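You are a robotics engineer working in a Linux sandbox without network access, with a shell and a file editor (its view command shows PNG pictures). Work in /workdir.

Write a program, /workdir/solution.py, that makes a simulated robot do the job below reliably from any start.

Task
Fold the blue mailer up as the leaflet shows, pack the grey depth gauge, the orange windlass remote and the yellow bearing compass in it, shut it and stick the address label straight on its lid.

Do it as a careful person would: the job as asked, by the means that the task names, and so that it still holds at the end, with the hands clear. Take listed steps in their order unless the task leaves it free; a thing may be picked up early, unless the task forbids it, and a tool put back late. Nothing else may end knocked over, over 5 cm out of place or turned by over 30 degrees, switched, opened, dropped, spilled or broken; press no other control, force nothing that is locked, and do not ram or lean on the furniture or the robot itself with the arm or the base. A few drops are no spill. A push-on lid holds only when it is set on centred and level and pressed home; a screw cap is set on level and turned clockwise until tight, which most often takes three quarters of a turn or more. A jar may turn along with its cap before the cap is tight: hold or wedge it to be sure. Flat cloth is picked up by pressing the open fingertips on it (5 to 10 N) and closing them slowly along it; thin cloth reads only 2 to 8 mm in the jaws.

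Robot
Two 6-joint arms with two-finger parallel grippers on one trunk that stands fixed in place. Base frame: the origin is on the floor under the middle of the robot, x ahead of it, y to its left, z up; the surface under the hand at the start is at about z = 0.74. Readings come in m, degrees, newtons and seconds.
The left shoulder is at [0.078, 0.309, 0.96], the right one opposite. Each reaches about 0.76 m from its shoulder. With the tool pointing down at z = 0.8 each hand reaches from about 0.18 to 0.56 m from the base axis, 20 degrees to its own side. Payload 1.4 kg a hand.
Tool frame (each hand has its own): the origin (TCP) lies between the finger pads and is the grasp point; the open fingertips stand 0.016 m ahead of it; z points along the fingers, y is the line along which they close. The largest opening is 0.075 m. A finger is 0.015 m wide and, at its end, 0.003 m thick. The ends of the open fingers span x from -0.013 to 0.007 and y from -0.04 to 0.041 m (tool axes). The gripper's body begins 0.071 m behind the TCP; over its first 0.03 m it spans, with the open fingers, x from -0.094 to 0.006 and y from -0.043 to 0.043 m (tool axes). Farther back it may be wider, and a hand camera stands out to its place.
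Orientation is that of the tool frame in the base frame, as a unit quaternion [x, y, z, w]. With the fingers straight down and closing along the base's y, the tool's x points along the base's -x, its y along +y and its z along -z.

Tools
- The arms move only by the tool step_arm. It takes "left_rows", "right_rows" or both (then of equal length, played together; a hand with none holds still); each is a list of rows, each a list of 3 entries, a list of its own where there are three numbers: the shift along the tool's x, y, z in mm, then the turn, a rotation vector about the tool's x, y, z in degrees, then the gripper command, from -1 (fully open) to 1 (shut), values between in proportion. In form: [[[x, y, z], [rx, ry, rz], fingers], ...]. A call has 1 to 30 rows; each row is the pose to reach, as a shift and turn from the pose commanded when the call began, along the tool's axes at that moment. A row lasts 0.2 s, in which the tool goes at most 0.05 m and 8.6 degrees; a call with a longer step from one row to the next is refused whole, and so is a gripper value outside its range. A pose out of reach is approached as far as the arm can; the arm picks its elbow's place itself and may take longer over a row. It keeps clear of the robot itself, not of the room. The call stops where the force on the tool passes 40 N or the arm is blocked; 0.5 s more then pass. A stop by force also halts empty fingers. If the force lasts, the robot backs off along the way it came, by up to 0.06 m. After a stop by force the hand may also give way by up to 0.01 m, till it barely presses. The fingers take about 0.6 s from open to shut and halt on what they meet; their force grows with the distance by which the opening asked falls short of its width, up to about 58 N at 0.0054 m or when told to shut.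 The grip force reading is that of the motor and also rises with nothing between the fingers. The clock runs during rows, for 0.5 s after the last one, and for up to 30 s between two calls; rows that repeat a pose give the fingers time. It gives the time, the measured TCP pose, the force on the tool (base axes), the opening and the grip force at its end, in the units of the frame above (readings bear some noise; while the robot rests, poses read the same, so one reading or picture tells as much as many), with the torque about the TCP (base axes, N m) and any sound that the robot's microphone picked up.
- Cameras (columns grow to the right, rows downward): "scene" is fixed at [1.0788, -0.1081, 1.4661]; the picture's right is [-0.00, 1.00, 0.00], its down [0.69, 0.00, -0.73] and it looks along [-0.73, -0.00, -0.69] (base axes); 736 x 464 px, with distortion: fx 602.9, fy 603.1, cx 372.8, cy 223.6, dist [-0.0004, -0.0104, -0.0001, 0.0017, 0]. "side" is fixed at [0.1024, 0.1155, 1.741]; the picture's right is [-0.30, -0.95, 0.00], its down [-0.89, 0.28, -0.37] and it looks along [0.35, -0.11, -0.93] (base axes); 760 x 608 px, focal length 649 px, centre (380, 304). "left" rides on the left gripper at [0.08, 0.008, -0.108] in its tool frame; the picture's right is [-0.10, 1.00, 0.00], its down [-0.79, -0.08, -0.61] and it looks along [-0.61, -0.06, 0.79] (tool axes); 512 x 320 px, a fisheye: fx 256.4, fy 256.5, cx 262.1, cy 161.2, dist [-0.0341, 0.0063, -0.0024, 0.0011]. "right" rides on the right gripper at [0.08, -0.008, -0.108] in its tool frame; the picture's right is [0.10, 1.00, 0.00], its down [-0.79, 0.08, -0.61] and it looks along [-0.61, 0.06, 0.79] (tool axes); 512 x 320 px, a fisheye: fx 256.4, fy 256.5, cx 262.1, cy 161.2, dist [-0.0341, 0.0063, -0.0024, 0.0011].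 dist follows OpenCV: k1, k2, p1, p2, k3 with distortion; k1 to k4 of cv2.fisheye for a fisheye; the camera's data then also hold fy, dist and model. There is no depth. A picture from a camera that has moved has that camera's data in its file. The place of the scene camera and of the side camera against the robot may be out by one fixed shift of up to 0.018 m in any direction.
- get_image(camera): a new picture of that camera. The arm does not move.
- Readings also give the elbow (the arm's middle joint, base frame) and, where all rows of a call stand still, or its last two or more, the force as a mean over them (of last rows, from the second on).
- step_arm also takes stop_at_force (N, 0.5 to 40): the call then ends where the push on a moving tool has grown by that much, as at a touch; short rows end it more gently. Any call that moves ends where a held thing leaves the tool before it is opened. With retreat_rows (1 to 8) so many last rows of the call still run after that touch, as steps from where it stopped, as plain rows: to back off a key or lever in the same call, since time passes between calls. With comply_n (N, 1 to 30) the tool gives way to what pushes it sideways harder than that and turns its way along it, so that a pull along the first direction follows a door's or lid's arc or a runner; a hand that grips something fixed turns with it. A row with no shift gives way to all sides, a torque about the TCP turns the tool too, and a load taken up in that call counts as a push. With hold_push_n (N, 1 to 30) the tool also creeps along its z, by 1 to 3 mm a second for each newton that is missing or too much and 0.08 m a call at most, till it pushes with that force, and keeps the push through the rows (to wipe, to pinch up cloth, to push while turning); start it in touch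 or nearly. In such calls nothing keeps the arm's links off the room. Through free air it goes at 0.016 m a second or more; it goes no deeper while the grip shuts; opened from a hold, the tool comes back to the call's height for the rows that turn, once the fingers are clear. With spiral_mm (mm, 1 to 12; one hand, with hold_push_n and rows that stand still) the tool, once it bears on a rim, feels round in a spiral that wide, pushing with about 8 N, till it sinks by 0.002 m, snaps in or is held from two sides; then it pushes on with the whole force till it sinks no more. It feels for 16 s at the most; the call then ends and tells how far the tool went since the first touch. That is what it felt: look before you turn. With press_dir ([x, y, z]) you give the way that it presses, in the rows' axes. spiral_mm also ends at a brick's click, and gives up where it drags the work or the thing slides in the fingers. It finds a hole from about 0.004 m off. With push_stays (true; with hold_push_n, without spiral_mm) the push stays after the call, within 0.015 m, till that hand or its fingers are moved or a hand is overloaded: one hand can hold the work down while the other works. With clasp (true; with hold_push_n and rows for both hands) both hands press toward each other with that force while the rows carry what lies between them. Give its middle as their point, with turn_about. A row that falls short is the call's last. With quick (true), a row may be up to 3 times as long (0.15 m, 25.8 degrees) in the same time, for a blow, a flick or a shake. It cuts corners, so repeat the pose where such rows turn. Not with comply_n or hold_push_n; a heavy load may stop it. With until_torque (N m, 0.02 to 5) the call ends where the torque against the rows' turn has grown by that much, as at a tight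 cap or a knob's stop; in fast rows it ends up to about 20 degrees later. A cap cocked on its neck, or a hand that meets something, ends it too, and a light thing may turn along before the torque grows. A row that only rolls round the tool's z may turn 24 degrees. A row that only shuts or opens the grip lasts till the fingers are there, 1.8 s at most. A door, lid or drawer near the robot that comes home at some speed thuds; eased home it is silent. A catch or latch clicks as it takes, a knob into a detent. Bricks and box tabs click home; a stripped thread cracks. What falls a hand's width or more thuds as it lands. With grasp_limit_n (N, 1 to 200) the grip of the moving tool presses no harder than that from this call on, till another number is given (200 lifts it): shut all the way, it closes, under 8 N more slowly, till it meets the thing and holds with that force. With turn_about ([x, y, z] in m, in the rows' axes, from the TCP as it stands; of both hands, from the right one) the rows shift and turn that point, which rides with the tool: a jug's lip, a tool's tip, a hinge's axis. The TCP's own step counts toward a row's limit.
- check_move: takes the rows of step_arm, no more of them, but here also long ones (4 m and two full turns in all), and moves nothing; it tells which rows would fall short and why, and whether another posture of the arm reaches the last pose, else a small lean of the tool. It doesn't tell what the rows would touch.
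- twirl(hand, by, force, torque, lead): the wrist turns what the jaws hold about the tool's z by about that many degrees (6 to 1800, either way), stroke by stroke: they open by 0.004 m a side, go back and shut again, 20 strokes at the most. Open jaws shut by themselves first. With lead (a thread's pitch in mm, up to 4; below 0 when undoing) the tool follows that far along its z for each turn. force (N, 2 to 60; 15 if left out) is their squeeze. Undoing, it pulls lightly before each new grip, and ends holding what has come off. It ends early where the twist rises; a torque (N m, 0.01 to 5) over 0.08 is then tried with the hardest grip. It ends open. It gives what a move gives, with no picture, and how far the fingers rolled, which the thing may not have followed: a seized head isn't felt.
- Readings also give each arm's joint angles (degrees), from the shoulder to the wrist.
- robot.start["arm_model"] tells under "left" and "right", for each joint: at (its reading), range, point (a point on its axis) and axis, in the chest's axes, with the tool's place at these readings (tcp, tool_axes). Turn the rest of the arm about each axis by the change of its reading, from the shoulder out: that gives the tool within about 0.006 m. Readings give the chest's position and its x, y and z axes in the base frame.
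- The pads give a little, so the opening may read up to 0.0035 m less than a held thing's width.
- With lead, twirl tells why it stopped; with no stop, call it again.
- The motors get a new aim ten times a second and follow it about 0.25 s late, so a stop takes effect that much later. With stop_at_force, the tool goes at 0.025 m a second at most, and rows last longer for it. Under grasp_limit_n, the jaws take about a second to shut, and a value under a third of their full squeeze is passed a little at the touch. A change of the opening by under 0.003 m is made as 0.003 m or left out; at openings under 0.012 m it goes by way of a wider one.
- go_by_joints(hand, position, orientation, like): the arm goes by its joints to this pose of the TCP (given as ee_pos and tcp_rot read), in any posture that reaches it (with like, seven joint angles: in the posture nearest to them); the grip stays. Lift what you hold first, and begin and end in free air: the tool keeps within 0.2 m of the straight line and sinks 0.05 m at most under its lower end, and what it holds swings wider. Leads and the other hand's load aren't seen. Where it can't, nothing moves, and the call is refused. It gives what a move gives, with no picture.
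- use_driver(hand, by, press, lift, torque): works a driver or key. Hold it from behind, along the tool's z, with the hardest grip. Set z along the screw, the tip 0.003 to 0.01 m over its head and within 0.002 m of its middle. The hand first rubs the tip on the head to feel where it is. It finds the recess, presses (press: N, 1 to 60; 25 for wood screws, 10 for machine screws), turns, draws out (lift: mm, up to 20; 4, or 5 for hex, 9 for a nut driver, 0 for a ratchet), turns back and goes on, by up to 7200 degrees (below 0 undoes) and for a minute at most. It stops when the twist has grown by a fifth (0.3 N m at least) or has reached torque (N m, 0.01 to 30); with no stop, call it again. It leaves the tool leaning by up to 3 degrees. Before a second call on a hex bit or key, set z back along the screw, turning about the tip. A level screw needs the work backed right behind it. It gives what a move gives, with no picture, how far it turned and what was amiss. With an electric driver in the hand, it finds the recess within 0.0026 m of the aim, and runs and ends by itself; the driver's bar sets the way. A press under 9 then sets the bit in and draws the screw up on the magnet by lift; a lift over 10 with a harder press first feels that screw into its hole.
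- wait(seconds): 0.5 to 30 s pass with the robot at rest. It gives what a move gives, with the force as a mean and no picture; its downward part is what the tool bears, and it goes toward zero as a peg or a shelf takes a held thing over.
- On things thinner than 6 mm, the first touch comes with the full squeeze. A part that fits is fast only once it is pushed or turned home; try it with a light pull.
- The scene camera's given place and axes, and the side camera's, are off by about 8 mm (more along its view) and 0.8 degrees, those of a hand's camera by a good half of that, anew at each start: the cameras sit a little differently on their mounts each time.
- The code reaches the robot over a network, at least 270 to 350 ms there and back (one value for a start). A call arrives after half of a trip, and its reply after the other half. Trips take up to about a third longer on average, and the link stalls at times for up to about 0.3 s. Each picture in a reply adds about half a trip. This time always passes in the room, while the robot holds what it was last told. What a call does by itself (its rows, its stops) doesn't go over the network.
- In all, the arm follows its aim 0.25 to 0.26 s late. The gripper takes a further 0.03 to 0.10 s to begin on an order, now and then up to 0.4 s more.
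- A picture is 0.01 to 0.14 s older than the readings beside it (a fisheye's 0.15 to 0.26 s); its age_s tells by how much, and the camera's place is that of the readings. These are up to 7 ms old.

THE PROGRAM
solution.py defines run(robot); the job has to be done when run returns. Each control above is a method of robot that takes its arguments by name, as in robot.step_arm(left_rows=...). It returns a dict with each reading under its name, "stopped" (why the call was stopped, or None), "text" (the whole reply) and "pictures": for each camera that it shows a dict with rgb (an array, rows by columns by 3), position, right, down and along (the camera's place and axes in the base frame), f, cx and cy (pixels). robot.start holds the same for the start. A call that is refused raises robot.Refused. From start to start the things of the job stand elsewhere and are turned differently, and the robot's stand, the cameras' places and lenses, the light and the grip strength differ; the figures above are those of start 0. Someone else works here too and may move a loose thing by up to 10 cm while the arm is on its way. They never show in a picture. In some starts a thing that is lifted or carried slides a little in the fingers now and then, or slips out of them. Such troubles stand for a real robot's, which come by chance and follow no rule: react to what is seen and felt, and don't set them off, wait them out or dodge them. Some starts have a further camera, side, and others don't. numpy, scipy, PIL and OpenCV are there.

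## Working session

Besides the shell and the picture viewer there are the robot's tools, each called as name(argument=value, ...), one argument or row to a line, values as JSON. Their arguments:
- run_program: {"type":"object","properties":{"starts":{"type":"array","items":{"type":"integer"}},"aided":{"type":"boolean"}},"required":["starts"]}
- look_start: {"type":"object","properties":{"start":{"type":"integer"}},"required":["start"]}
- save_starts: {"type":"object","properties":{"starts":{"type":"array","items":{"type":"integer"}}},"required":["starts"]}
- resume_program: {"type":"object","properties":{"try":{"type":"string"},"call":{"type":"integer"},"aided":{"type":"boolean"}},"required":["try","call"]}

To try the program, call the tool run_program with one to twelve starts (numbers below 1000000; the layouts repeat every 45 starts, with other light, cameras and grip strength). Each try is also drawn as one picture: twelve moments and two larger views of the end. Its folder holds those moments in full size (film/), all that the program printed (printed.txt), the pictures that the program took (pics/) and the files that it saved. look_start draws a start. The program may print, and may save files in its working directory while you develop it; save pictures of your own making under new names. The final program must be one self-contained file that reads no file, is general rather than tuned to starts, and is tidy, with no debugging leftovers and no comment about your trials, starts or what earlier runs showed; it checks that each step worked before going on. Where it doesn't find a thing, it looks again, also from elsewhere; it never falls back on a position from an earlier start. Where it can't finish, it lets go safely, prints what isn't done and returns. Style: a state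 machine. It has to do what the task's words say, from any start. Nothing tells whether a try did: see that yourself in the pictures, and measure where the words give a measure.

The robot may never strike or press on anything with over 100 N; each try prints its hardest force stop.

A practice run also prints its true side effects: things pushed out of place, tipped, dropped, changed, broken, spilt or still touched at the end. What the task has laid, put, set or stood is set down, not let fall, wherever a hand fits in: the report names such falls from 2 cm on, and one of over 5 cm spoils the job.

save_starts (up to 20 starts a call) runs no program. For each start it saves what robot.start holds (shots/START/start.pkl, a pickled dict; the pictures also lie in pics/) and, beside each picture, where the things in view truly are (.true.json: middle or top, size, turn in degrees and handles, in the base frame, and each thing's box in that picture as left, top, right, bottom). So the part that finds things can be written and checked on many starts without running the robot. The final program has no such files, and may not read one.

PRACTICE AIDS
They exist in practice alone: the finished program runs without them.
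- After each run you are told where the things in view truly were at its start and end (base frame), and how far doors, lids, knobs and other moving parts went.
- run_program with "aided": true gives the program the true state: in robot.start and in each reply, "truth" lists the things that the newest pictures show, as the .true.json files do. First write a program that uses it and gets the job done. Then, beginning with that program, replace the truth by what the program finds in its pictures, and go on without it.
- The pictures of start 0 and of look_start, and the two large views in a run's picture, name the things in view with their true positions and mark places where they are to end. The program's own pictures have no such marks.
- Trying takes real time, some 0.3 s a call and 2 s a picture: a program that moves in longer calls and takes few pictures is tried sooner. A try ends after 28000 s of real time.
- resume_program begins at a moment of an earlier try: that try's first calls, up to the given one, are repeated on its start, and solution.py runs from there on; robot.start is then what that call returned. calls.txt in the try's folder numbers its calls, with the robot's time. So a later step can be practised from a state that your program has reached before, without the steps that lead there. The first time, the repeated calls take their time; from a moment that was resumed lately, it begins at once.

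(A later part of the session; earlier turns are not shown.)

```bash
cd /workdir/dev; cat p70_job.py z80_run.py
```

```text
# ---------------------------------------------------------------- the job

RAKING = {0.03: [EITHER, (-8, 8), (-8, 8), (-50, 50)], 0.0: [EITHER, (-90, 90), (-58, 58), (-45, 45)]}  # by opening
LAYING = [(-12, 12), (-180, 180)]
LABELLING = [(-0.028, 0.028), (-100, 100), (0, 40), EITHER, EITHER, (8, 40)]


class Job(Hands):
    """The states of the job. Each either finds its work done or does one step of it, and names the next state."""

    def __init__(self, robot):
        super().__init__(robot)
        self.places = {}  # of the board, the leaflet, the label and the items that are not packed
        self.packed, self.labelled, self.front_top = [], False, 148
        self.item = None   # the item that is being packed
        self.put_off = []  # the items that were left for later, because they were hard to get at
        self.grip = None   # the tool's pose in the frame of what it carries
        self.taken = None  # the manoeuvre with which that was picked up

    def note(self, name, place):
        """Keeps a thing's place, and the hands away from it."""
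        self.places[name] = place
        if name == 'board':
            foot = on_table(spot_of(place) - (0, 0, 180 * round(yaw_of(place) / 180)))
            self.places[name] = shift(0, 0, BOARD_TOP - TABLE) @ foot
            self.room.add(name, foot, (*BOARD.half, BOARD_TOP - TABLE))
            self.room.add('basket', foot @ shift(0.07, 0.25, 0), (0.23, 0.15, 0.068))
        elif name == 'leaflet':
            self.room.add(name, place @ shift(-0.003, 0, 0) @ LEAFLET_BOX, (0.1, 0.23, 0.16))
        elif name == 'label':
            self.room.add('feeder', on_table(spot_of(place @ shift(FEEDER[0], 0, 0))), (0.06, 0.06, FEEDER_TOP - TABLE))
            self.room.add(name, place, (*LABEL.half, 0.001))
        else:
            self.room.add(name, place, (*ITEMS[name].half, ITEMS[name].height))

    def over_mailer(self, place, beyond=0.0):
        return depth_inside('floor', carry(inverse(self.mailer.place), place[:3, 3])) > -beyond

    def ground_at(self, place):
        """The level and the shades of what an item would lie on there."""
        if (abs(carry(inverse(self.places['board']), place[:3, 3])[:2]) < BOARD.half).all():
            return BOARD_TOP, ('green',)
        if self.over_mailer(place):
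            return TABLE + CARD, ('blue',)
        return TABLE, GROUND

    def sight(self, name, views):
        """Looks for a thing where it was, then round about, then everywhere; tells whether the views show it."""
        shape, level = {'board': (BOARD, BOARD_TOP), 'label': (LABEL, FEEDER_TOP)}.get(name) or (ITEMS[name], BOARD_TOP)

        def guesses():
            if name in self.places:
                yield self.places[name].copy()
            for known in [name] + ['board'] * (name in ITEMS):
                if known in self.places:
                    x, y = self.places[known][:2, 3]
                    yield search(views, shape, level, region=(x - 0.16, x + 0.16, y - 0.14, y + 0.14))[0]
            yield search(views, shape, level)[0]

        for place in guesses():
            other = ('dark', 'wood') if name == 'label' else None
            if name in ITEMS:
                place[2, 3], other = self.ground_at(place)
            place, match = refine(views, shape, place, (0.01, 0.01, 10), self.random, card=self.mailer.frames(), other=other)
            if name == 'label' and self.over_mailer(place, 0.03):
                continue
            if match > (0.33 if name == self.item and self.over_mailer(place) and self.over_mailer(self.places[name]) else 0.42):
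                self.note(name, place)
                return True
        return False

    def seek_out(self, name, hand, point=None):
        """Looks for a thing from near where it was, and if need be from other places."""
        point = self.places[name][:3, 3] if point is None else point
        for wander in (0, 0.04, 0.1, 0.2):
            view = self.behold(hand, point + wander * unit(self.random.normal(size=3) * (1, 1, 0)))
            if self.sight(name, [view] + (self.eyes.views(*self.eyes.fixed) if wander else [])):
                return
        raise Setback(f'the {name} is not to be seen')

    def approach(self, name, errand):
        """Takes a hand to the start of its errand at a loose thing, looks at that again, and gives the manoeuvre."""
        first, before = errand()['hover'][0], self.places[name]
        self.travel(errand.hand, first.pose, first.told)
        seen = self.sight(name, self.eyes.views(errand.hand, 'scene'))
        if not seen:
            self.seek_out(name, errand.hand)
        way, angle = apart(before, self.places[name])
        if way > 0.012 or angle > 10:
            raise Setback(f'the {name} is not where it was')
        if not seen:
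            self.travel(errand.hand, first.pose, first.told)
        self.room.remove(name)
        steps = errand()
        self.motion.move(errand.hand, steps['hover'])
        self.motion.settle([errand.hand])
        return steps

    def check_grip(self, shape, views, doubt, sag=np.eye(4)):
        """Looks how a thing lies in the fingers, in which it may have slid; tells whether the views show it there."""
        expected = self.arms[self.carrier].pose @ inverse(self.grip) @ sag
        place, match = refine(views, shape, expected, doubt, self.random)
        way, angle = apart(expected, place)
        if match > 0.42 and (way > 0.004 or angle > 3):
            self.grip = inverse(place) @ expected @ self.grip
        return match > 0.3

    def left_to_do(self):
        done = {'fold the mailer up': len(self.locked) == 2} | {f'pack the {name}': name in self.packed for name in ITEMS}
        done |= {'shut the lid': self.mailer is not None and self.mailer.folds['lid'] > 84, 'stick the label on': self.labelled}
        return [step for step in done if not done[step]]

    def give_up(self):
        """Puts back what a hand carries, and takes both hands away."""
        with contextlib.suppress(*TROUBLES):
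            if self.carrier:
                hand, steps, self.carrier = self.carrier, self.taken, None
                self.travel(hand, steps['lift'][-1].pose, 0)
                self.motion.move(hand, steps['lift'][::-1] + steps['shut'] + 2 * steps['enter'] + steps['hover'], speed=0.012, slips=3)
        with contextlib.suppress(*TROUBLES):
            self.cramped = 1
            self.recover()

    def survey(self):
        self.find_blank()
        self.calibrate()
        return 'find the things'

    def find_things(self):
        middle, fixed = self.mailer.place[:3, 3], self.eyes.views(*self.eyes.fixed)
        ahead = [self.behold(hand, middle + (0.33, 0.1 * s, 0), unit(2 * X - Z), 0.1) for hand, s in SIDE.items()]
        aside = {hand: middle + (0.17, 0.31 * s, 0) for hand, s in SIDE.items()}
        views = self.look(ahead + [self.behold(hand, aside[hand], radius=0.1) for hand in SIDE] + fixed).views
        self.room.edge = near_edge(views, middle[0] - 0.06)
        leaflet, score = search(views[:4], LEAFLET, TABLE, 0.003, 2, yaws=(-14, 15),
                                region=(middle[0] + 0.22, middle[0] + 0.55, middle[1] - 0.45, middle[1] + 0.45))
        if score > 0.45:
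            self.note('leaflet', leaflet)
        for name in ('board', 'label', *ITEMS):
            hand = 'right' if name == 'label' else 'left'
            if not self.sight(name, views):
                self.seek_out(name, hand, self.places['board'][:3, 3] if name in ITEMS else aside[hand])
        self.wish = vector(0.385, min(self.places['board'][1, 3] - 0.34, -0.06), 5)
        return 'crease the flaps'

    def crease_flaps(self):
        """Creases the inner walls, so that a finger fits under them, and stands the back ears up."""
        folds = self.mailer.folds
        inners = [side + ' inner' for side in SIDE if folds[side + ' inner'] < 9]
        ears = sorted((side + ' back ear' for side in ('right', 'left') if folds[side + ' back ear'] < 76), key=lambda name: -folds[name])
        for name in inners:
            if not ears or (folds[ears[0]] < 6 and self.choose(self.pinching(name, (-0.012, 0.012)))[0] > TIGHT):
                self.pinch(name, (-0.012, 0.012))
                return 'crease the flaps'
        if not ears:
            return 'lift the back'
        if folds[ears[0]] < 6:
            self.pinch(max(ears, key=lambda name: min(self.choose(self.pinching(name, (0.075, 0.104)))[0], ROOMY)), (0.075, 0.104))
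        else:
            self.push_over(ears[0], (0.075, 0.104), 148, 15)
        return 'crease the flaps'

    def hoisting(self, tops, end=None):
        return [option for top in tops for side in ('right', 'left')
                for option in self.cranking(side + ' back ear', 'back', [top], BACK_EAR_GRIP, [side], end)]

    def lift_back(self):
        """Creases the back wall, which lifts the lid off the table."""
        back = self.mailer.folds['back']
        if back > 41:
            return 'fold the front'
        self.crank_over('back', self.hoisting([90, 84] if back > 18 else [90, 84, 58]), dict.fromkeys(['back'] + self.handles(), 3))
        return 'lift the back'

    def fold_front(self):
        front = self.mailer.folds['front']
        if front > 85.5:
            return 'fold the ears'
        if front < 17:
            self.pinch('front', (-0.085, 0.085))
        else:
            self.front_top = min(self.front_top + (88 - front) / 0.6, 156) if front > 70 else 148
            self.push_over('front', (-0.085, 0.085), self.front_top, 21)
        return 'fold the front'

    def fold_ears(self):
        for name in [side + part for part in (' front ear', ' back ear') for side in ('right', 'left')]:
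            angle, along = self.mailer.folds[name], (-0.112, -0.085) if 'front' in name else (0.085, 0.112)
            if not 76 < angle < 97:
                options = self.cranking(name, name, [147 if angle < 90 else 86], [along, (0.02, 0.045), (-130, 130), EITHER],
                                        hands_for(name), 85)
                self.crank_over(name, options, {name: 3}, 25)
                return 'fold the ears'
        return 'lock the walls'

    def hoist_back(self):
        """One hand raises the back wall by its ear and holds it, so that the other can roll the far side wall in."""
        top = 89.5 - 0.4 * self.mailer.folds['lid']
        options = [[hoist, self.raising(side, {'back': 90}), self.rolling(side, {'back': 90, side + ' outer': 45})]
                   for hoist, in self.hoisting([top], top) for side in [OTHER[hoist.hand]]]
        options.sort(key=lambda option: -self.mailer.folds[option[1].hand + ' outer'] // 25)
        worker, steps = self.begin(options, self.bearing_down(), dict.fromkeys(['back'] + self.handles(), 3))
        hand, last = worker.hand, steps['work'][-1]
        self.grasp(hand, steps, 200)
        self.unsure = {'back': (30, 90)}
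        self.motion.move(hand, steps['work'])
        hold = Step(last.pose, CARD, -8 * Z, told=0, moment=last.moment)
        self.motion.move(hand, [hold] * 2)
        self.mailer = self.mailer.folded({'back': 88})
        self.let_go()
        self.look(self.eyes.views(OTHER[hand], 'scene'), doubts={'back': 3, 'lid': 3})
        if self.mailer.folds['back'] < 84:
            raise Setback('the back wall is not upright')
        self.hoist, self.unsure = (hand, hold, steps['leave']), {}
        return 'lock the walls'

    def lock_walls(self):
        if self.locked:
            self.wish = vector(0.37, min(self.places['board'][1, 3] - 0.23, 0), 0)
        if len(self.locked) == 2:
            return 'fetch an item'
        if not self.locked and not self.hoist:
            return 'hoist the back'
        side = OTHER[self.locked[0] if self.locked else self.hoist[0]]
        outer, top, inner = (self.mailer.folds[name] for name in wall_parts(side))
        if outer > 82 and top + inner > 165:
            self.seat_side(side)
        elif outer > 30:
            self.roll_side(side)
        elif inner < 42:
            self.raise_side(side)
        else:
            options = self.cranking(side + ' inner', side + ' outer', (86, 72), INNER_GRIP, [side])
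            self.crank_over(side + ' outer', options, {side + ' inner': 3}, 25)
        return 'lock the walls'

    def laying(self, grip, cant, spin):
        shape = ITEMS[self.item]
        slot = self.mailer.place @ shift(*SLOTS[self.item], CARD) @ frame(turn(Z, spin if shape.turns == 1 else 90 + 90 * sign(spin)))
        return lay(self.mailer, shape, slot, grip, cant)

    def grips(self, askew, lean):
        """The bounds of the numbers for taking the item."""
        shape = ITEMS[self.item]
        along, askew = (0.4 * shape.half[0], askew) if shape.turns > 1 else (0, 180)
        return [(-along, along), (-lean, lean), EITHER, (-askew, askew), (-8, 8)]

    def taking(self, place, *p):
        return take(self.mailer, ITEMS[self.item], place, item_grip(*p[:3]), *p[3:])

    def easy_grips(self, askew):
        return [EITHER] + self.grips(askew, 0)[2:]

    def taking_easily(self, place, share, flip, *p):
        """Takes the item with one of the grips with which it is easily laid in."""
        along, lean = (-0.015 * share * sign(flip), 7 * share - 35) if ITEMS[self.item].turns > 1 else (0, share - 42)
        return self.taking(place, along, lean, flip, *p)

    def rake_item(self, least, detour):
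        """Pushes or pulls the item to where it can be taken with the least margin, if need be after a further push of
        up to detour sideways; tells whether there was a way to."""
        name, shape = self.item, ITEMS[self.item]

        def afterwards(heading, length, aside, *grip):
            stops = [self.places[name] @ frame(position=turned(turn(Z, heading), vector(on * length, off * aside, 0)))
                     for on, off in ((0.5, 0), (1, 0), (1, 0.5), (1, 1))]
            steps = self.taking_easily(stops[-1], *grip)
            for stop in stops:
                steps.margins.append(self.room.gaps(moved_balls(stop, item_balls(shape) + (0, 0, 0.009, 0))).min(-1) / 0.004)
                if self.ground_at(self.places[name])[0] == BOARD_TOP:
                    steps.margins.append((BOARD.half - abs(carry(inverse(self.places['board']), stop[..., :3, 3])[..., :2])).min(-1) / 0.03)
            steps.liking = steps.liking - 2 * (length + abs(aside))
            return steps

        def raking(*p):
            return rake(self.mailer, shape, self.places[name], *p)

        ways = [(0.015, 0.16), (-detour, detour)]
        ends = [(self.plan(Errand('left', functools.partial(afterwards, heading), ways + self.easy_grips(12))), heading)
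                for heading in range(0, 360, 90 if shape.turns > 1 else 45)]
        errands = [Errand('left', functools.partial(raking, heading, end.numbers[0], opening), bounds)
                   for end, heading in sorted(ends, key=lambda pair: -pair[0].margin) if end.margin > least
                   for opening, bounds in RAKING.items()]
        worker = errands and self.roomiest(errands, self.parked('right'), 0.45)
        if not errands or worker.margin < 0.1:
            return False
        steps = self.approach(name, worker)
        self.motion.move('left', steps['enter'], speed=0.005)
        self.motion.follow({'left': steps['work']}, 0.005, speed=0.005)
        self.motion.move('left', steps['leave'], speed=0.006)
        self.note(name, steps['work'][-1].pose @ inverse(steps['enter'][-1].pose) @ self.places[name])
        return True

    def fetch_item(self):
        """Takes the next item. One that is hard to get at waits for the others, and is then raked to a better place."""
        if self.carrier:
            return 'lay the item'
        waiting = [name for name in ITEMS if name not in self.packed]
        if not waiting:
            return 'fold the lid flaps'
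        for name in waiting:
            self.note(name, self.places[name])
        name = self.item = min(waiting, key=lambda name: (not self.over_mailer(self.places[name]), self.put_off.count(name)))
        self.park('right')
        self.seek_out(name, 'left')
        shape, place = ITEMS[name], self.places[name]
        self.room.remove(name)
        if self.over_mailer(place):
            self.packed.append(name)
            self.item = None
            return 'fetch an item'

        def packing(*p):
            return fetching(self.taking(self.places[name], *p[:5]), self.laying(item_grip(*p[:3]), *p[5:]))

        margin = self.choose(either(SIDE, functools.partial(self.taking_easily, place), self.easy_grips(18)))[0]
        if margin < 0.55 and self.choose(either(SIDE, packing, self.grips(20, 42) + LAYING))[0] < 0.55:
            turns = self.put_off.count(name) + 3 * (len(waiting) == 1)
            least = 0.35 if turns < 3 else np.clip(margin + 0.3, 0.05, 0.35)
            if any(self.rake_item(least, detour) for detour in (0, 0.16)[:turns]):
                return 'fetch an item'
            self.put_off.append(name)
            if turns < 3:
                return 'fetch an item'
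        worker = self.prepare(either(SIDE, packing, self.grips(28, 45) + LAYING))[0]
        self.park(OTHER[worker.hand])
        steps = self.approach(name, worker)
        self.grasp(worker.hand, steps, 25, 2 * shape.half[1] - 0.008)
        self.carrier, self.taken, self.grip = worker.hand, steps, item_grip(*worker.numbers[:3])
        self.motion.move(worker.hand, steps['lift'], speed=0.015)
        return 'lay the item'

    def lay_item(self):
        name, hand = self.item, self.carrier
        if not hand:
            return 'fetch an item'
        shape = ITEMS[name]
        if self.arms[hand].opening < 2 * shape.half[1] - 0.008:
            print(f'The {name} has slipped out of the fingers.')
            self.carrier = None
            return 'fetch an item'
        self.park(OTHER[hand])
        worker = self.plan(Errand(hand, lambda *p: self.laying(self.grip, *p), LAYING), self.posture(OTHER[hand]))
        self.arrive(worker, held=moved_balls(inverse(self.grip), item_balls(shape)))
        self.check_grip(shape, [self.eyes.last[hand]], (0.025, 0.001, 1))
        steps = worker()
        self.motion.move(hand, steps['hover'] + steps['lower'][:-1], speed=0.012)
        aside = self.feel_for_floor(hand, steps, np.sign(SLOTS[name][1]) * self.mailer.place[:3, 1])
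        laid = aside @ steps['land'][-1].pose @ inverse(self.grip)
        self.carrier, self.places[name] = None, shift(0, 0, CARD) @ on_table(spot_of(laid))
        self.motion.move(hand, [step.moved(aside) for step in steps['leave']], speed=0.012, slips=3)
        return 'fetch an item'

    def feel_for_floor(self, hand, steps, sideways):
        """Sets an item down, a little to one side if it or a finger lands on its neighbour; gives that shift."""
        arm, above = self.arms[hand], []
        for way in (0, 0.0045, -0.0045, 0.009, -0.009):
            aside = shift(*way * sideways)
            above = above[-1:] + [steps['lower'][-1].moved(aside)]
            self.motion.move(hand, above, speed=0.008)
            self.motion.move(hand, [step.moved(aside) for step in steps['land']], speed=0.004)
            short = carry(arm.pose, (0, 0, TIP))[2] - carry(arm.meant, (0, 0, TIP))[2]
            if short < 0.008:
                break
        if short > 0.03:
            raise Setback(f'the {self.item} does not go in')
        return aside

    def fold_lid_flaps(self):
        folds = self.mailer.folds
        for name in ('right wing', 'left wing'):
            if folds[name] < 35:
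                options = self.cranking(name, name, (110, 98), [(0.15, 0.235), (0.015, 0.048), (-100, 100), EITHER], [name.split()[0]], gap=0.018)
                self.crank_over(name, options, {name: 3, 'lid': 3})
                return 'fold the lid flaps'
            if folds[name] < 83:
                self.squeeze_over(name, 158)
                return 'fold the lid flaps'
        if folds['tuck'] > 36:
            return 'shut the lid'
        options = self.cranking('tuck', 'tuck', (90, 80), [(-0.08, 0.08), (0.012, 0.05), (-110, 110), EITHER], SIDE, gap=0.018)
        self.crank_over('tuck', options, {'tuck': 3, 'lid': 3})
        return 'fold the lid flaps'

    def labelling(self):
        def build(across, askew, pitch, flip, about, slope):
            shut = self.mailer.folded({'lid': 90, 'tuck': 90})
            steps = fetching(peel(shut, self.places['label'], across, askew, pitch, flip),
                             apply_label(shut, label_held(across, askew, pitch, flip), about, slope))
            steps.liking = steps.liking - (pitch / 50) ** 2 - (askew / 150) ** 2
            return steps

        self.room.remove('label')
        return Errand('right', build, LABELLING)

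    def shut_lid(self):
        """One hand stands behind the mailer while the other one shuts it."""
        lid, tuck = self.mailer.folds['lid'], self.mailer.folds['tuck']
        if lid > 84 and tuck > 80:
            return 'clear away' if self.labelled else 'peel the label'
        if lid > 62:
            return 'open the lid' if lid + tuck < 165 else 'press the lid'

        def backing(worker):
            states, along = self.states_of(worker), worker.numbers[0]
            return [Errand(OTHER[worker.hand], lambda *p: backstop(states(), *p), [(along - 0.012, along + 0.012)] + ANY_LEAN)]

        options = either(SIDE, lambda *p: shut(self.mailer, *p), [(-0.03, 0.03), (0.022, 0.04), (-15, 20), (-40, 40), EITHER])
        worker, steps = self.begin([option + [self.labelling()] for option in options], backing, {'tuck': 2, 'lid': 3})
        hand, self.unsure = worker.hand, {'lid': (0, 92), 'tuck': (40, 110)}
        self.motion.move(hand, steps['enter'], speed=0.012, grasp_limit_n=200)
        self.motion.move(hand, steps['tip'], speed=0.008)
        self.mailer = steps['tip'][-1].card
        self.motion.follow({hand: steps['lead']}, 0.003, speed=0.005, slips=3)
        self.mailer = self.mailer.folded({'lid': 88, 'tuck': 92})
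        self.motion.move(hand, steps['press'], speed=0.006, rate=3, slips=3)
        self.motion.wait(10)
        self.motion.move(hand, steps['leave'], speed=0.01)
        self.let_go()
        self.check_lid()
        return 'shut the lid'

    def check_lid(self):
        """Looks at the mailer's front from both sides, where a tuck that has missed its place would stand out."""
        front = carry(self.mailer.place, (-0.07, 0, 0.05))
        views = [self.behold(hand, front, turned(self.mailer.place, unit(-SIDE[hand] * Y - 0.8 * Z))) for hand in SIDE]
        fitted = self.look(views, 0.005, 2).views
        guesses = [self.mailer.folded({'lid': lid, 'tuck': tuck}) for lid in range(50, 91, 4) for tuck in (45, 55, 65, 176 - 0.95 * lid)]
        self.mailer = guesses[coverage(fitted, guesses).argmax()]
        self.look(views, doubts={'lid': 4, 'tuck': 5 * (self.mailer.folds['tuck'] < 70)})
        self.unsure = {}

    def press_lid(self):
        worker, steps = self.begin(either(SIDE, lambda *p: press_home(self.mailer, *p), [(-0.04, 0.04)] + ANY_LEAN), doubts={'lid': 3})
        self.unsure = {'lid': (50, 92)}
        self.motion.move(worker.hand, steps['press'], speed=0.006)
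        self.motion.wait(10)
        self.motion.move(worker.hand, steps['leave'], speed=0.01)
        self.check_lid()
        return 'shut the lid'

    def open_lid(self):
        """Lifts a lid that has come down with its tuck outside, if a second look bears that out."""
        self.check_lid()
        if not 62 < self.mailer.folds['lid'] < 165 - self.mailer.folds['tuck']:
            return 'shut the lid'
        options = self.cranking('tuck', 'lid', [40], [(-0.08, 0.08), (0.012, 0.05), (-130, 130), EITHER], SIDE, 40, 0.018)
        worker, steps = self.begin(options, doubts={'lid': 3, 'tuck': 3})
        self.grasp(worker.hand, steps)
        self.unsure = {'lid': (30, 92)}
        self.motion.move(worker.hand, steps['work'] + steps['leave'], speed=0.01, slips=3)
        self.verify(worker.hand, {'lid': 40})
        return 'shut the lid'

    def peel_label(self):
        if self.carrier:
            return 'lay the label'
        self.park('left')
        self.seek_out('label', 'right')
        worker = self.prepare([[self.labelling()]])[0]
        steps = self.approach('label', worker)
        self.motion.move('right', steps['enter'], speed=0.01)
        self.motion.settle(['right'])
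        for limit in (25, 200):
            with contextlib.suppress(Setback):
                self.motion.move('right', steps['shut'], grasp_limit_n=limit)
        self.carrier, self.taken, self.grip = 'right', steps, label_held(*worker.numbers[:4])
        self.motion.move('right', steps['lift'], speed=0.006)
        return 'lay the label'

    def lay_label(self):
        if not self.carrier:
            return 'press the label'
        self.park('left')
        worker = self.plan(Errand('right', lambda *p: apply_label(self.mailer, self.grip, *p), LABELLING[4:]), self.posture('left'))
        self.travel('right', shift(0, 0, 0.02) @ worker()['hover'][0].pose, 0, moved_balls(inverse(self.grip), LABEL_BALLS))
        sag = label_point(LABEL_DROOP)
        label = self.arms['right'].pose @ inverse(self.grip) @ sag
        views = self.look([self.behold('left', label[:3, 3], -label[:3, 2], 0.04), self.eyes.view('scene')]).views
        if not self.check_grip(LABEL, views, (0.012, 0.02, 25), sag) and self.sight('label', self.eyes.views(*self.eyes.fixed)):
            print('The label is still on the feeder.')
            self.carrier = None
            return 'peel the label'
        steps = worker()
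        self.motion.move('right', steps['hover'])
        self.motion.settle(['right'])
        self.motion.move('right', steps['lower'], speed=0.006)
        self.carrier = None
        self.motion.move('right', [step for step in steps['leave'] for _ in range(2)], speed=0.006, slips=3)
        return 'press the label'

    def press_label(self):
        self.park('left')
        spot = self.mailer.place @ shift(*LABEL_SPOT)
        views = self.look([self.behold('right', spot[:3, 3]), self.eyes.view('scene')]).views
        place, match = refine(views, LABEL, self.mailer.place @ shift(*LABEL_SPOT), (0.02, 0.02, 15), self.random, other=('blue',))
        if match < 0.42:
            print('The label is not on the lid.')
            return 'peel the label'
        on_lid = inverse(self.mailer.place) @ place
        worker, steps = self.begin(either(('right', 'left'), lambda *p: dab(self.mailer, self.mailer.place @ on_lid, *p), [EITHER, (-30, 30)]))
        self.motion.move(worker.hand, steps['work'] + steps['leave'], speed=0.012)
        self.labelled = True
        self.check_lid()
        return 'shut the lid'

    def clear_away(self):
        for hand in SIDE:
            self.park(hand)
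        return 'done'


# state: (what it does, how often it may be entered)
STATES = {
    'survey': (Job.survey, 4),
    'find the things': (Job.find_things, 4),
    'crease the flaps': (Job.crease_flaps, 18),
    'lift the back': (Job.lift_back, 8),
    'fold the front': (Job.fold_front, 14),
    'fold the ears': (Job.fold_ears, 10),
    'hoist the back': (Job.hoist_back, 6),
    'lock the walls': (Job.lock_walls, 24),
    'fetch an item': (Job.fetch_item, 34),
    'lay the item': (Job.lay_item, 12),
    'fold the lid flaps': (Job.fold_lid_flaps, 14),
    'shut the lid': (Job.shut_lid, 10),
    'press the lid': (Job.press_lid, 3),
    'open the lid': (Job.open_lid, 3),
    'peel the label': (Job.peel_label, 5),
    'lay the label': (Job.lay_label, 4),
    'press the label': (Job.press_label, 4),
    'clear away': (Job.clear_away, 3),
}


def run(robot):
    job, state, visits, upset = Job(robot), 'survey', dict.fromkeys(STATES, 0), False
    while state != 'done':
        work, patience = STATES[state]
        visits[state] += 1
        if visits[state] > patience:
            job.give_up()
            print(f'Stopped at "{state}". Not done: {", ".join(job.left_to_do()) or "nothing"}.')
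            return
        try:
            if upset:
                job.recover()
            state, upset = work(job), False
        except TROUBLES as setback:
            print(f'Setback at "{state}": {setback}')
            upset = True
    print('The mailer is folded, packed, shut and labelled.')
```

```bash
cd /workdir/dev; cat p50_work.py; cat p40_arm.py
```

```text
# ---------------------------------------------------------------- moving about and watching the mailer

MOST_LAG = 0.145  # an arm that gives way farther than this under a load counts as blocked


def level_doubt(place, metres, degrees):
    return free_twists(place[:3, 3], (metres, metres, 0), (0, 0, degrees))


def merit(margins, liking):
    least = margins.min(-1)
    return np.minimum(least, 0.9) + 0.3 * np.clip(margins, -3, 1.6).mean(-1) + liking * np.clip(least + 0.5, 0, 1)


class Manoeuvre:
    """Named lists of steps, and further margins and a liking by which to choose among such manoeuvres.

    snug is by how much less than the usual margin it may come near the card.
    """

    def __init__(self, margins=(), liking=0.0, snug=0.0, **parts):
        self.parts, self.margins, self.liking, self.snug = parts, margins, liking, snug

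    def __getitem__(self, name):
        return self.parts[name]

    @property
    def steps(self):
        """The steps that are to be checked for room."""
        return [step for part in self.parts.values() for step in part if step.card is not None]


class Errand:
    """What a hand is to do: build makes the manoeuvre from numbers within bounds, for the things as then known."""

    def __init__(self, hand, build, bounds, numbers=None, margin=None):
        self.hand, self.build, self.bounds, self.numbers, self.margin = hand, build, bounds, numbers, margin

    def __call__(self):
        return self.build(*self.numbers)


class Workplace:
    """The robot, the room and the mailer as they are known, and the ways to move among them and look again."""

    def __init__(self, robot):
        self.motion = Motion(robot)
        self.arms = self.motion.arms
        self.eyes = Eyes(self.motion)
        self.room = Room()
        self.random = np.random.default_rng(0)
        self.mailer = None
        self.locked = []  # the side walls whose tabs are home

    def posture(self, hand):
        arm = self.arms[hand]
        return Posture(arm, arm.joints_at(arm.goal), max(arm.opening, arm.grip), arm.load)

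    def sweep(self, errand, around=None):
        """All the room that an arm takes on an errand, as one posture; or else only so much room around its fingers."""
        arm, steps = self.arms[errand.hand], errand().steps
        posture = Posture(arm, np.array([arm.true.solve(step.pose)[0] for step in steps]),
                          np.array([step.opening for step in steps]))
        keep = [0] if around else np.r_[0:len(FINGERS):3, len(FINGERS):posture.balls.shape[1]]
        posture.balls, posture.told = (balls[:, keep].reshape(-1, 4) + (0, 0, 0, around or 0) for balls in (posture.balls, posture.told))
        return posture

    def margins(self, hand, manoeuvre, other=None, moved=np.eye(4)):
        """[try, margin]: the least margins of a stack of manoeuvres, were they moved along with the mailer."""
        arm, steps = self.arms[hand], [step.moved(moved) for step in manoeuvre.steps]
        solved = [arm.true.solve(step.pose) for step in steps]
        reach = np.min([np.minimum(joint_margin(joints) + 4, stretch - 3) for joints, stretch in solved], 0) / 10
        least = np.full(reach.shape + (6,), 2.0)
        least[:, 0] = reach
        near = reach >= min(0, np.median(reach))
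        least[~near, 1:], moved = -3, np.broadcast_to(moved, reach.shape + (4, 4))[near]
        for step, (joints, _) in zip(steps, solved):
            load = step.yielding(arm.true.frames(joints))
            posture = Posture(arm, joints[near], np.broadcast_to(step.opening, reach.shape)[near], load[near])
            least[near] = np.minimum(least[near], self.room.margins(posture, step.card.frames(), other, step.touch, moved))
            if load.any():
                lag = size(arm.true.tool(joints + load)[..., :3, 3] - step.pose[..., :3, 3])
                least[:, 0] = np.minimum(least[:, 0], (MOST_LAG - lag) / 0.035)
                inside = step.at[..., 0] - abs(step.pose[..., 0, 1]) * step.opening / 2 - self.room.edge
                least[:, 4] = np.minimum(least[:, 4], np.where(step.force[..., 2] < -3, inside / 0.015, 2))
        least[:, 5] += manoeuvre.snug
        return np.column_stack([least] + [np.broadcast_to(margin, reach.shape) for margin in manoeuvre.margins])

    def plan(self, errand, other=None):
        """The errand with its best numbers and its least margin; other is the posture to keep clear of."""
        def rate(tries):
            manoeuvre = errand.build(*tries.T)
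            return merit(self.margins(errand.hand, manoeuvre, other), manoeuvre.liking)

        best = optimise(rate, *zip(*errand.bounds), self.random)[0]
        return Errand(errand.hand, errand.build, errand.bounds, best,
                      self.margins(errand.hand, errand.build(*best[:, None]), other).min())

    def travel(self, hand, pose, opening, held=None, settle=True):
        """Takes a hand through free air to a pose; held is what it carries, as balls in the tool's frame."""
        arm = self.arms[hand]
        if arm.adrift:
            self.motion.anchor(hand)
        if arm.grip > opening + 0.01:
            self.motion.move(hand, Step(arm.meant, opening))
        way, angle = apart(arm.meant, pose)
        if way > 0.12 or angle > 25:
            arm.seen = np.zeros(6)
        route = self.room.route(arm, arm.true.solve(pose)[0], max(opening, arm.opening), self.mailer.frames(),
                                self.posture(OTHER[hand]), held)
        if route is None:
            raise Setback(f'no free way for the {hand} hand')
        self.motion.move(hand, [Step(arm.true.tool(joints), opening) for joints in route])
        if settle:
            self.motion.settle([hand])

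    @staticmethod
    def berth(hand):
        """Where a hand waits, its camera toward the mailer."""
        return frame(leaning(-70 * SIDE[hand], 0, -10), (0.31, 0.36 * SIDE[hand], 0.97))

    def parked(self, hand):
        return Posture(self.arms[hand], self.arms[hand].true.solve(self.berth(hand))[0], OPEN)

    def park(self, hand):
        arm = self.arms[hand]
        if apart(arm.meant, self.berth(hand))[0] > 0.02:
            self.travel(hand, self.berth(hand), arm.grip if arm.grip > 0.005 else 0.02, settle=False)

    def gaze(self, hand, point, worth):
        """A view from where a hand's camera looks at a point, if there is room; worth rates the views that it could have."""
        arm, opening = self.arms[hand], 0.02
        yaw, about_x, about_y, distance, off = self.random.uniform((-180, -50, -50, 0.19, 12), (180, 50, 40, 0.36, 42), (2000, 5)).T
        rotation = leaning(yaw, about_x, about_y)
        way = turned(rotation, turned(turn(Y, -off), Z))
        poses = tool_at(rotation, point - scaled(way, distance), CAMERA)
        margins = self.margins(hand, Manoeuvre(hover=[Step(poses, opening, card=self.mailer)]), self.posture(OTHER[hand])).min(1)
        poses = poses[(margins > 1.2) & (way[:, 2] < -0.4)][:50]
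        if len(poses):
            ways = abs(arm.true.solve(poses)[0] - arm.joints).sum(1)
            best = np.argmax([worth(view) for view in self.eyes.imagine(hand, poses, opening)] * (1 - ways / 1500))
            self.travel(hand, poses[best], opening, settle=False)
        return self.eyes.view(hand)

    def behold(self, hand, point, bearing=-Z, radius=0.05):
        """A free view of what lies round a point, if it can be along the given bearing."""
        card, ring = self.mailer.frames(), point + 0.005 * Z + radius * np.vstack([turned(turn(Z, np.arange(0, 360, 45)), X), 0 * X])

        def worth(view):
            seen = view.shows(view.project(ring), 20) & ~view.hidden(ring) & (first_hits(card, view.eye, ring)[0] > 0.995)
            return (2 + unit(point - view.eye) @ bearing) * (0.1 + seen.mean())

        return self.gaze(hand, point, worth)

    def fast_panels(self):
        """The panels that the finished walls hold in place."""
        return [name for side in self.locked for name in wall_parts(side) + ears_of(side) + ['front', 'back']]

    def look(self, views, metres=0.003, degrees=1.0, doubts=(), ranges=()):
        """Fits the mailer to the views. It is taken to be that near to where it was, and its folds within their doubts;
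        but it may have been moved farther, and the folds that have ranges may be anywhere within them."""
        doubts = dict.fromkeys(NAMES[1:], 0.7) | dict.fromkeys(self.fast_panels(), 0.0) | dict.fromkeys(ranges, 7) | dict(doubts)

        def fitted(mailer, wider=1.0):
            return Fit(mailer, views, level_doubt(mailer.place, wider * metres, wider * degrees), doubts)

        fit = fitted(self.mailer)
        if fit.quality < 0.6:
            other = fitted(seek(views, self.mailer, 0.12, 40, {}, self.random), 2)
            fit = other if other.quality > fit.quality + 0.1 else fit

        def better(other):
            """Whether another fit matches clearly more edges and covers no less of the blue."""
            return other.score > fit.score + 20 and np.diff(coverage(views, [fit.mailer, other.mailer]))[0] > -0.0002

        if len(ranges) > 1 and not all(fit.shows(name) for name in ranges):
            other = fitted(seek(views, fit.mailer, 0.003, 1, ranges, self.random))
            fit = other if better(other) else fit
        for name, (low, high) in dict(ranges).items():
            for angle in np.linspace(low + 4, high - 4, 2 + int((high - low) / 22)):
                if abs(angle - fit.mailer.folds[name]) > 9:
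                    other = fitted(fit.mailer.folded({name: angle}))
                    if other.shows(name) and low - 5 < other.mailer.folds[name] < high + 5 and better(other):
                        fit = other
        if fit.quality < 0.35:
            raise Setback('the mailer is not where it was')
        self.eyes.learn(fit)
        self.mailer = fit.mailer.folded({name: self.mailer.folds[name] for name in ranges if not fit.shows(name)})
        return fit

    def measure(self, hands, ranges):
        """Finds the angles of creases within their ranges, from further places where the first views do not tell."""
        views = self.eyes.views(hands[0], 'scene')
        for attempt in range(2 + len(ranges)):
            fit = self.look(views, 0.005, 2, ranges=ranges)
            unclear = [name for name in ranges if not fit.shows(name)]
            if not unclear or attempt > len(ranges):
                return unclear
            name, frames = unclear[attempt % len(unclear)], self.mailer.frames()
            flap = Flap(self.mailer, name)
            views.append(self.gaze(hands[attempt % len(hands)], flap.point(flap.middle, flap.length / 2), lambda view: (
                insight(view, frames, name) * min(min(size(view.eye - old.eye), 0.15) for old in views))))

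    def sights_of(self, hand, count):
        """Joint angles from which a hand's camera looks at the blank."""
        yaw, about_x, about_y, u, v, height = self.random.uniform(
            (-180, -45, -40, -0.08, -0.06, 0.18), (180, 45, 35, 0.16, 0.14, 0.3), (60 * count, 6)).T
        rotation = leaning(yaw, about_x, about_y)
        gaze = turned(rotation, (-0.61, 0, 0.79))
        eye = carry(self.mailer.place, vector(u, SIDE[hand] * v, 0)) + scaled(gaze, height / gaze[:, 2])
        joints, stretch = self.arms[hand].true.solve(tool_at(rotation, eye, CAMERA))
        good = (gaze[:, 2] < -0.6) & (rotation[:, 2, 2] < -0.6) & (np.minimum(joint_margin(joints), stretch) > 8)
        return joints[good][:count]

    def next_sights(self, seen):
        """For both hands at once: the sights most unlike those so far that a straight move leads to."""
        card, choices = self.mailer.frames(), []
        starts = {hand: arm.joints_at(arm.goal) for hand, arm in self.arms.items()}
        for pair in zip(*(self.sights_of(hand, 400) for hand in SIDE)):
            ends = dict(zip(SIDE, pair))
            postures = {hand: Posture(self.arms[hand], np.linspace(starts[hand], ends[hand], 16), OPEN) for hand in SIDE}
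            margins = np.min([self.room.margins(postures[hand], card, postures[OTHER[hand]])[:, 1:].min(1)
                              for hand in SIDE], 0)
            if margins[-1] > 1.6 and margins.min() > min(1.6, margins[0] - 0.1):
                novelty = sum(min([80.0] + [size(ends[hand] - old[hand]) for old in seen]) for hand in SIDE)
                choices.append((novelty - 0.25 * max(abs(ends[hand] - starts[hand]).sum() for hand in SIDE), ends))
                if len(choices) == 6:
                    break
        if not choices:
            raise Setback('no free place to look at the blank from')
        return max(choices, key=lambda choice: choice[0])[1]

    def find_blank(self):
        """Finds the flat blank with the fixed cameras, and keeps the hands well away from what stands round it."""
        views = self.eyes.views(*self.eyes.fixed)
        place = search(views, BLANK, TABLE, 0.006, 4)[0]
        fit = Fit(Mailer(place), views, level_doubt(place, 0.012, 2.5), {})
        if fit.quality < 0.35:
            raise Setback('the flat mailer is not to be seen')
        self.mailer, middle = fit.mailer, on_table(spot_of(fit.mailer.place) * (1, 1, 0))
        self.room.add('leaflet', middle @ shift(0.32, 0, 0) @ LEAFLET_BOX, (0.1, 0.35, 0.16))
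        self.room.add('board', middle, (0.5, 0.2, 0.015))
        self.room.add('basket', middle @ shift(0.15, 0.5, 0), (0.35, 0.32, 0.1))
        self.room.add('feeder', middle @ shift(0.15, -0.42, 0), (0.35, 0.26, 0.09))

    def calibrate(self):
        """Looks at the flat blank from many sides with both hands, to learn where the hands truly are."""
        before, seen, views = self.eyes.view('scene'), [], []
        for _ in range(8):
            seen.append(self.next_sights(seen))
            try:
                self.motion.play({hand: [Step(arm.true.tool(seen[-1][hand]), OPEN)] * 2 for hand, arm in self.arms.items()},
                                 speed=0.035)
            except Setback:
                for hand in SIDE:
                    self.motion.anchor(hand)
            views += self.eyes.views(*SIDE)
        for hand in SIDE:
            self.park(hand)
        views += self.eyes.views(*self.eyes.fixed)
        first, after = Fit(self.mailer, [before], np.zeros((6, 0)), {}, rounds=11).views[0], copy.copy(self.eyes.last['scene'])
        after.pose, after.slack = first.pose, first.slack[:, :0]
        fit = Fit(self.mailer, [after], level_doubt(self.mailer.place, 0.02, 4), {}, rounds=11)
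        way, angle = apart(self.mailer.place, fit.mailer.place)
        if len(fit.matched) > 30 and (way > 0.005 or angle > 1.5 or fit.quality < 0.35):
            raise Setback('the blank has moved')
        self.mailer = Mailer(self.eyes.calibrate(self.mailer.place, views + [before]))


# ---------------------------------------------------------------- moving the arms

STIFFNESS = np.radians([80, 80, 80, 10, 10, 10.0])
FRICTION = np.array([0.16, 0.38, 0.25, 0.24, 0.26, 0.22])
SLACK = np.array([0.15, 0.15, 0.2, 0.25, 0.2, 0.25])
SAG = np.array([0, 0.05, 0.08, 0.45, 0.28, 0])
LINK_MASSES = np.array([0, 1.2, 0.98, 0.47, 0.36, 0.6])
LINK_CENTRES = np.array([(0, 0, 0), (0, 0, 0.13), (0.12, 0, 0.05), (0.06, 0, 0.05), (0.03, 0, 0), (0.08, 0, 0)])


class Setback(Exception):
    """A step did not go as it should."""


TROUBLES = (Setback, ValueError, cv2.error)  # the latter two come from fits to pictures that show too little


def gravity_torque(frames):
    borne = np.triu(np.ones((6, 6))) * LINK_MASSES
    centres = borne @ carry(frames[..., :6, :, :], LINK_CENTRES)
    twists = joint_twists(frames)
    return -9.81 * (twists[..., 2] * borne.sum(1) + (twists[..., 3:] * cross(centres, Z)).sum(-1))


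class Step:
    """A true pose of the tool with its opening, and the force that the point `at` is to exert there.

    `card` is the mailer as it will then be, `touch` names the panels that the fingers may touch, and `told` is the
    opening asked for where it differs from the one expected. A step that is `loose` does not move with the mailer.
    """

    loose = False

    def __init__(self, pose, opening, force=(0, 0, 0), at=None, card=None, touch=(), told=None, moment=(0, 0, 0)):
        self.pose, self.opening, self.force, self.moment = pose, opening, np.asarray(force, float), np.asarray(moment, float)
        self.at = carry(pose, (0, 0, TIP)) if at is None else at
        self.card, self.touch, self.told = card, touch, opening if told is None else told

    def boosted(self, factor):
        return Step(self.pose, self.opening, self.force * factor, self.at, self.card, self.touch, self.told, self.moment)

    def moved(self, m):
        m = np.eye(4) if self.loose else m
        return Step(m @ self.pose, self.opening, turned(m, self.force), carry(m, self.at), self.card, self.touch, self.told,
                    turned(m, self.moment))

    def yielding(self, frames):
        """How far each joint's aim has to lie beyond its place for the force."""
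        return (joint_torques(frames, self.at, self.force) + (joint_twists(frames)[..., 3:] * self.moment[..., None, :]).sum(-1)) / STIFFNESS


class Arm:
    """One arm: what it was last told, and how its readings relate to where it truly is."""

    def __init__(self, hand, reading):
        self.hand = hand
        self.nominal, self.true = Linkage(hand), Linkage(hand)
        self.read(reading)
        self.aim, self.grip = self.reading.copy(), self.opening
        self.errors = np.array([np.zeros(6), SAG])
        self.mount = np.eye(4)
        self.seen, self.trim, self.heading, self.load, self.bias = np.zeros((5, 6))
        self.goal, self.step, self.adrift = self.reading.copy(), None, False

    def read(self, reading):
        self.reading = self.nominal.solve(pose_of(self.hand, reading))[0]
        self.opening = reading[self.hand + '_opening']
        self.squeeze = reading[self.hand + '_grasp_force']
        self.force = np.array(reading[self.hand + '_ft_force'])

    def error(self, q):
        """How far the joints truly are from these readings: by a fixed amount, and by the weight on each."""
        return self.errors[0] + self.errors[1] * gravity_torque(self.nominal.frames(q)) + self.seen

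    def joints_at(self, q):
        return q + self.error(q)

    def reading_at(self, joints):
        return joints - self.error(joints - self.errors[0])

    @property
    def joints(self):
        return self.joints_at(self.reading)

    @property
    def pose(self):
        return self.true.tool(self.joints)

    @property
    def meant(self):
        """The true pose that the arm was last sent to."""
        return self.true.tool(self.joints_at(self.goal))

    def row(self, goal, load, opening):
        """The aim that brings the joints to goal against their friction and a load."""
        self.heading = np.where(abs(goal - self.goal) > 0.02, np.sign(goal - self.goal), self.heading)
        self.goal, self.load = goal, load
        return np.clip(goal + load + self.trim + FRICTION * self.heading, JOINT_LOW + 0.3, JOINT_HIGH - 0.3), opening

    def resync(self):
        self.aim, self.goal = self.reading.copy(), self.reading.copy()
        self.heading, self.load = np.zeros((2, 6))
        self.adrift = True


class Motion:
    """Plays steps on the robot and keeps both arms' state."""

    def __init__(self, robot):
        self.robot, self.reply, self.clicks = robot, robot.start, 0
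        self.arms = {hand: Arm(hand, robot.start) for hand in SIDE}

    def order(self, tool, **arguments):
        try:
            self.reply = reply = getattr(self.robot, tool)(**arguments)
        except self.robot.Refused as refusal:
            for hand in SIDE:
                if hand + '_rows' in arguments:
                    self.arms[hand].resync()
            raise Setback(f'a move was refused: {refusal}')
        self.clicks += sum(line.count('click') for line in reply['text'].splitlines() if line.startswith('heard'))
        for arm in self.arms.values():
            arm.read(reply)

    def wait(self, seconds):
        self.order('wait', seconds=seconds)

    def anchor(self, hand):
        """In free air: tells the robot outright where the arm is to be, so that both count their moves from there."""
        arm = self.arms[hand]
        arm.resync()
        pose = arm.nominal.tool(arm.aim)
        with contextlib.suppress(Setback):
            self.order('go_by_joints', hand=hand, position=pose[:3, 3].tolist(), like=self.reply[hand + '_joint angles'],
                       orientation=Rotation.from_matrix(pose[:3, :3]).as_quat().tolist())
            arm.trim, arm.adrift = np.zeros(6), False

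    def rows_for(self, paths, speed, rate):
        """The rows for each hand, and for each row the number of the step that it leads to."""
        rows, numbers, shares = {hand: [] for hand in paths}, [], np.linspace(0, 1, 5)[:, None]
        for k in range(max(len(path) for path in paths.values())):
            legs, count = {}, 1
            for hand, path in paths.items():
                arm, step = self.arms[hand], path[min(k, len(path) - 1)]
                joints = arm.true.solve(step.pose)[0]
                goal, load = arm.reading_at(joints), step.yielding(arm.true.frames(joints))
                arm.bias = arm.bias * load.any()
                load = load + arm.bias
                legs[hand] = (arm.goal, goal, arm.load, load, step.told)
                for extra, most, most_turn in ((0, speed, rate), (1, 0.035, 6.5)):
                    poses = arm.nominal.tool((arm.goal + extra * arm.load) * (1 - shares) + (goal + extra * load) * shares)
                    way, angle = 4 * np.max(apart(poses[:-1], poses[1:]), axis=1)
                    count = max(count, math.ceil(max(way / most, angle / most_turn) - 0.01))
            for hand, (a, b, load_a, load_b, opening) in legs.items():
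                for t in np.arange(1, count + 1) / count:
                    rows[hand].append(self.arms[hand].row(a + t * (b - a), load_a + t * (load_b - load_a), opening))
            numbers += [k] * count
        return rows, numbers

    def play(self, paths, speed=0.03, rate=6.5, slips=0, **options):
        """Goes through the steps of one or both hands.

        speed (m) and rate (degrees) are the most for one row; slips is how often a hold may be lost on the way.
        """
        rows, numbers = self.rows_for(paths, speed, rate)
        for k in range(0, len(numbers), 30):
            call = {}
            for hand, aims in rows.items():
                arm = self.arms[hand]
                back = inverse(arm.nominal.tool(arm.aim))
                moves = [(back @ arm.nominal.tool(q), opening) for q, opening in aims[k:k + 30]]
                call[hand + '_rows'] = [[(m[:3, 3] * 1000).tolist(), np.degrees(rotvec(m[:3, :3])).tolist(),
                                         float(np.clip(1 - 2 * opening / OPEN, -1, 1))] for m, opening in moves]
                arm.aim, arm.grip = aims[k:k + 30][-1]
            self.order('step_arm', **call, **options)
            if self.reply['stopped'] or 'out of reach' in self.reply['text']:
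                holds = {hand: [arm.step] for hand, arm in self.arms.items() if hand not in paths and arm.load.any()}
                for hand in SIDE if self.reply['stopped'] else paths:
                    self.arms[hand].resync()
                slip = re.search(r'row (\d+).*left the tool', self.reply['stopped'] or '')
                if slip and slips:
                    rest = {hand: path[min(numbers[k + int(slip[1]) - 1], len(path) - 1):] for hand, path in paths.items()}
                    return self.play(rest | holds, speed, rate, slips - 1, **options)
                raise Setback(self.reply['stopped'] or 'the arm fell short of a pose')
        for hand, path in paths.items():
            self.arms[hand].step = path[-1]

    def move(self, hand, steps, **options):
        self.play({hand: steps if isinstance(steps, list) else [steps]}, **options)

    def bear(self, hand, steps, boost=1.0, **options):
        """Goes through steps that push on something, with as much more or less force as it takes to keep up."""
        arm = self.arms[hand]
        for step in steps:
            self.move(hand, step.boosted(boost), **options)
            if size(step.force) > 0.5:
                torques = joint_torques(arm.true.frames(arm.joints), step.at, step.force)
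                lack = torques @ (arm.goal - arm.reading) / (torques @ (torques / STIFFNESS))
                boost = float(np.clip(boost + 0.5 * lack, 0.3, 2.2))
        return boost

    def follow(self, paths, within=0.0015, **options):
        """Goes through the steps one by one, and makes up for what the first hand lags behind them."""
        arm = self.arms[next(iter(paths))]
        for steps in zip(*paths.values()):
            for _ in range(3):
                self.play({name: [step] for name, step in zip(paths, steps)}, **options)
                if size(carry(arm.pose, (0, 0, TIP)) - carry(arm.meant, (0, 0, TIP))) < within:
                    break
                arm.bias = np.clip(arm.bias + 0.7 * (arm.goal - arm.reading), -3, 3)

    def settle(self, hands, within=0.0012):
        """In free air: takes up what the joints still lack of their goal."""
        for _ in range(3):
            paths = {}
            for hand in hands:
                arm = self.arms[hand]
                pose, (way, angle) = arm.meant, apart(arm.pose, arm.meant)
                lack = arm.goal - arm.reading
                if abs(lack).max() > 4:
                    arm.resync()
                    paths[hand] = [Step(pose, arm.grip)]
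                elif way > within or angle > 0.6:
                    arm.trim = np.clip(arm.trim + 0.8 * lack, -2, 2)
                    arm.goal = np.where(abs(lack) > 0.08, arm.reading, arm.goal)
                    paths[hand] = [Step(pose, arm.grip)]
            if not paths:
                return
            self.play(paths)
```

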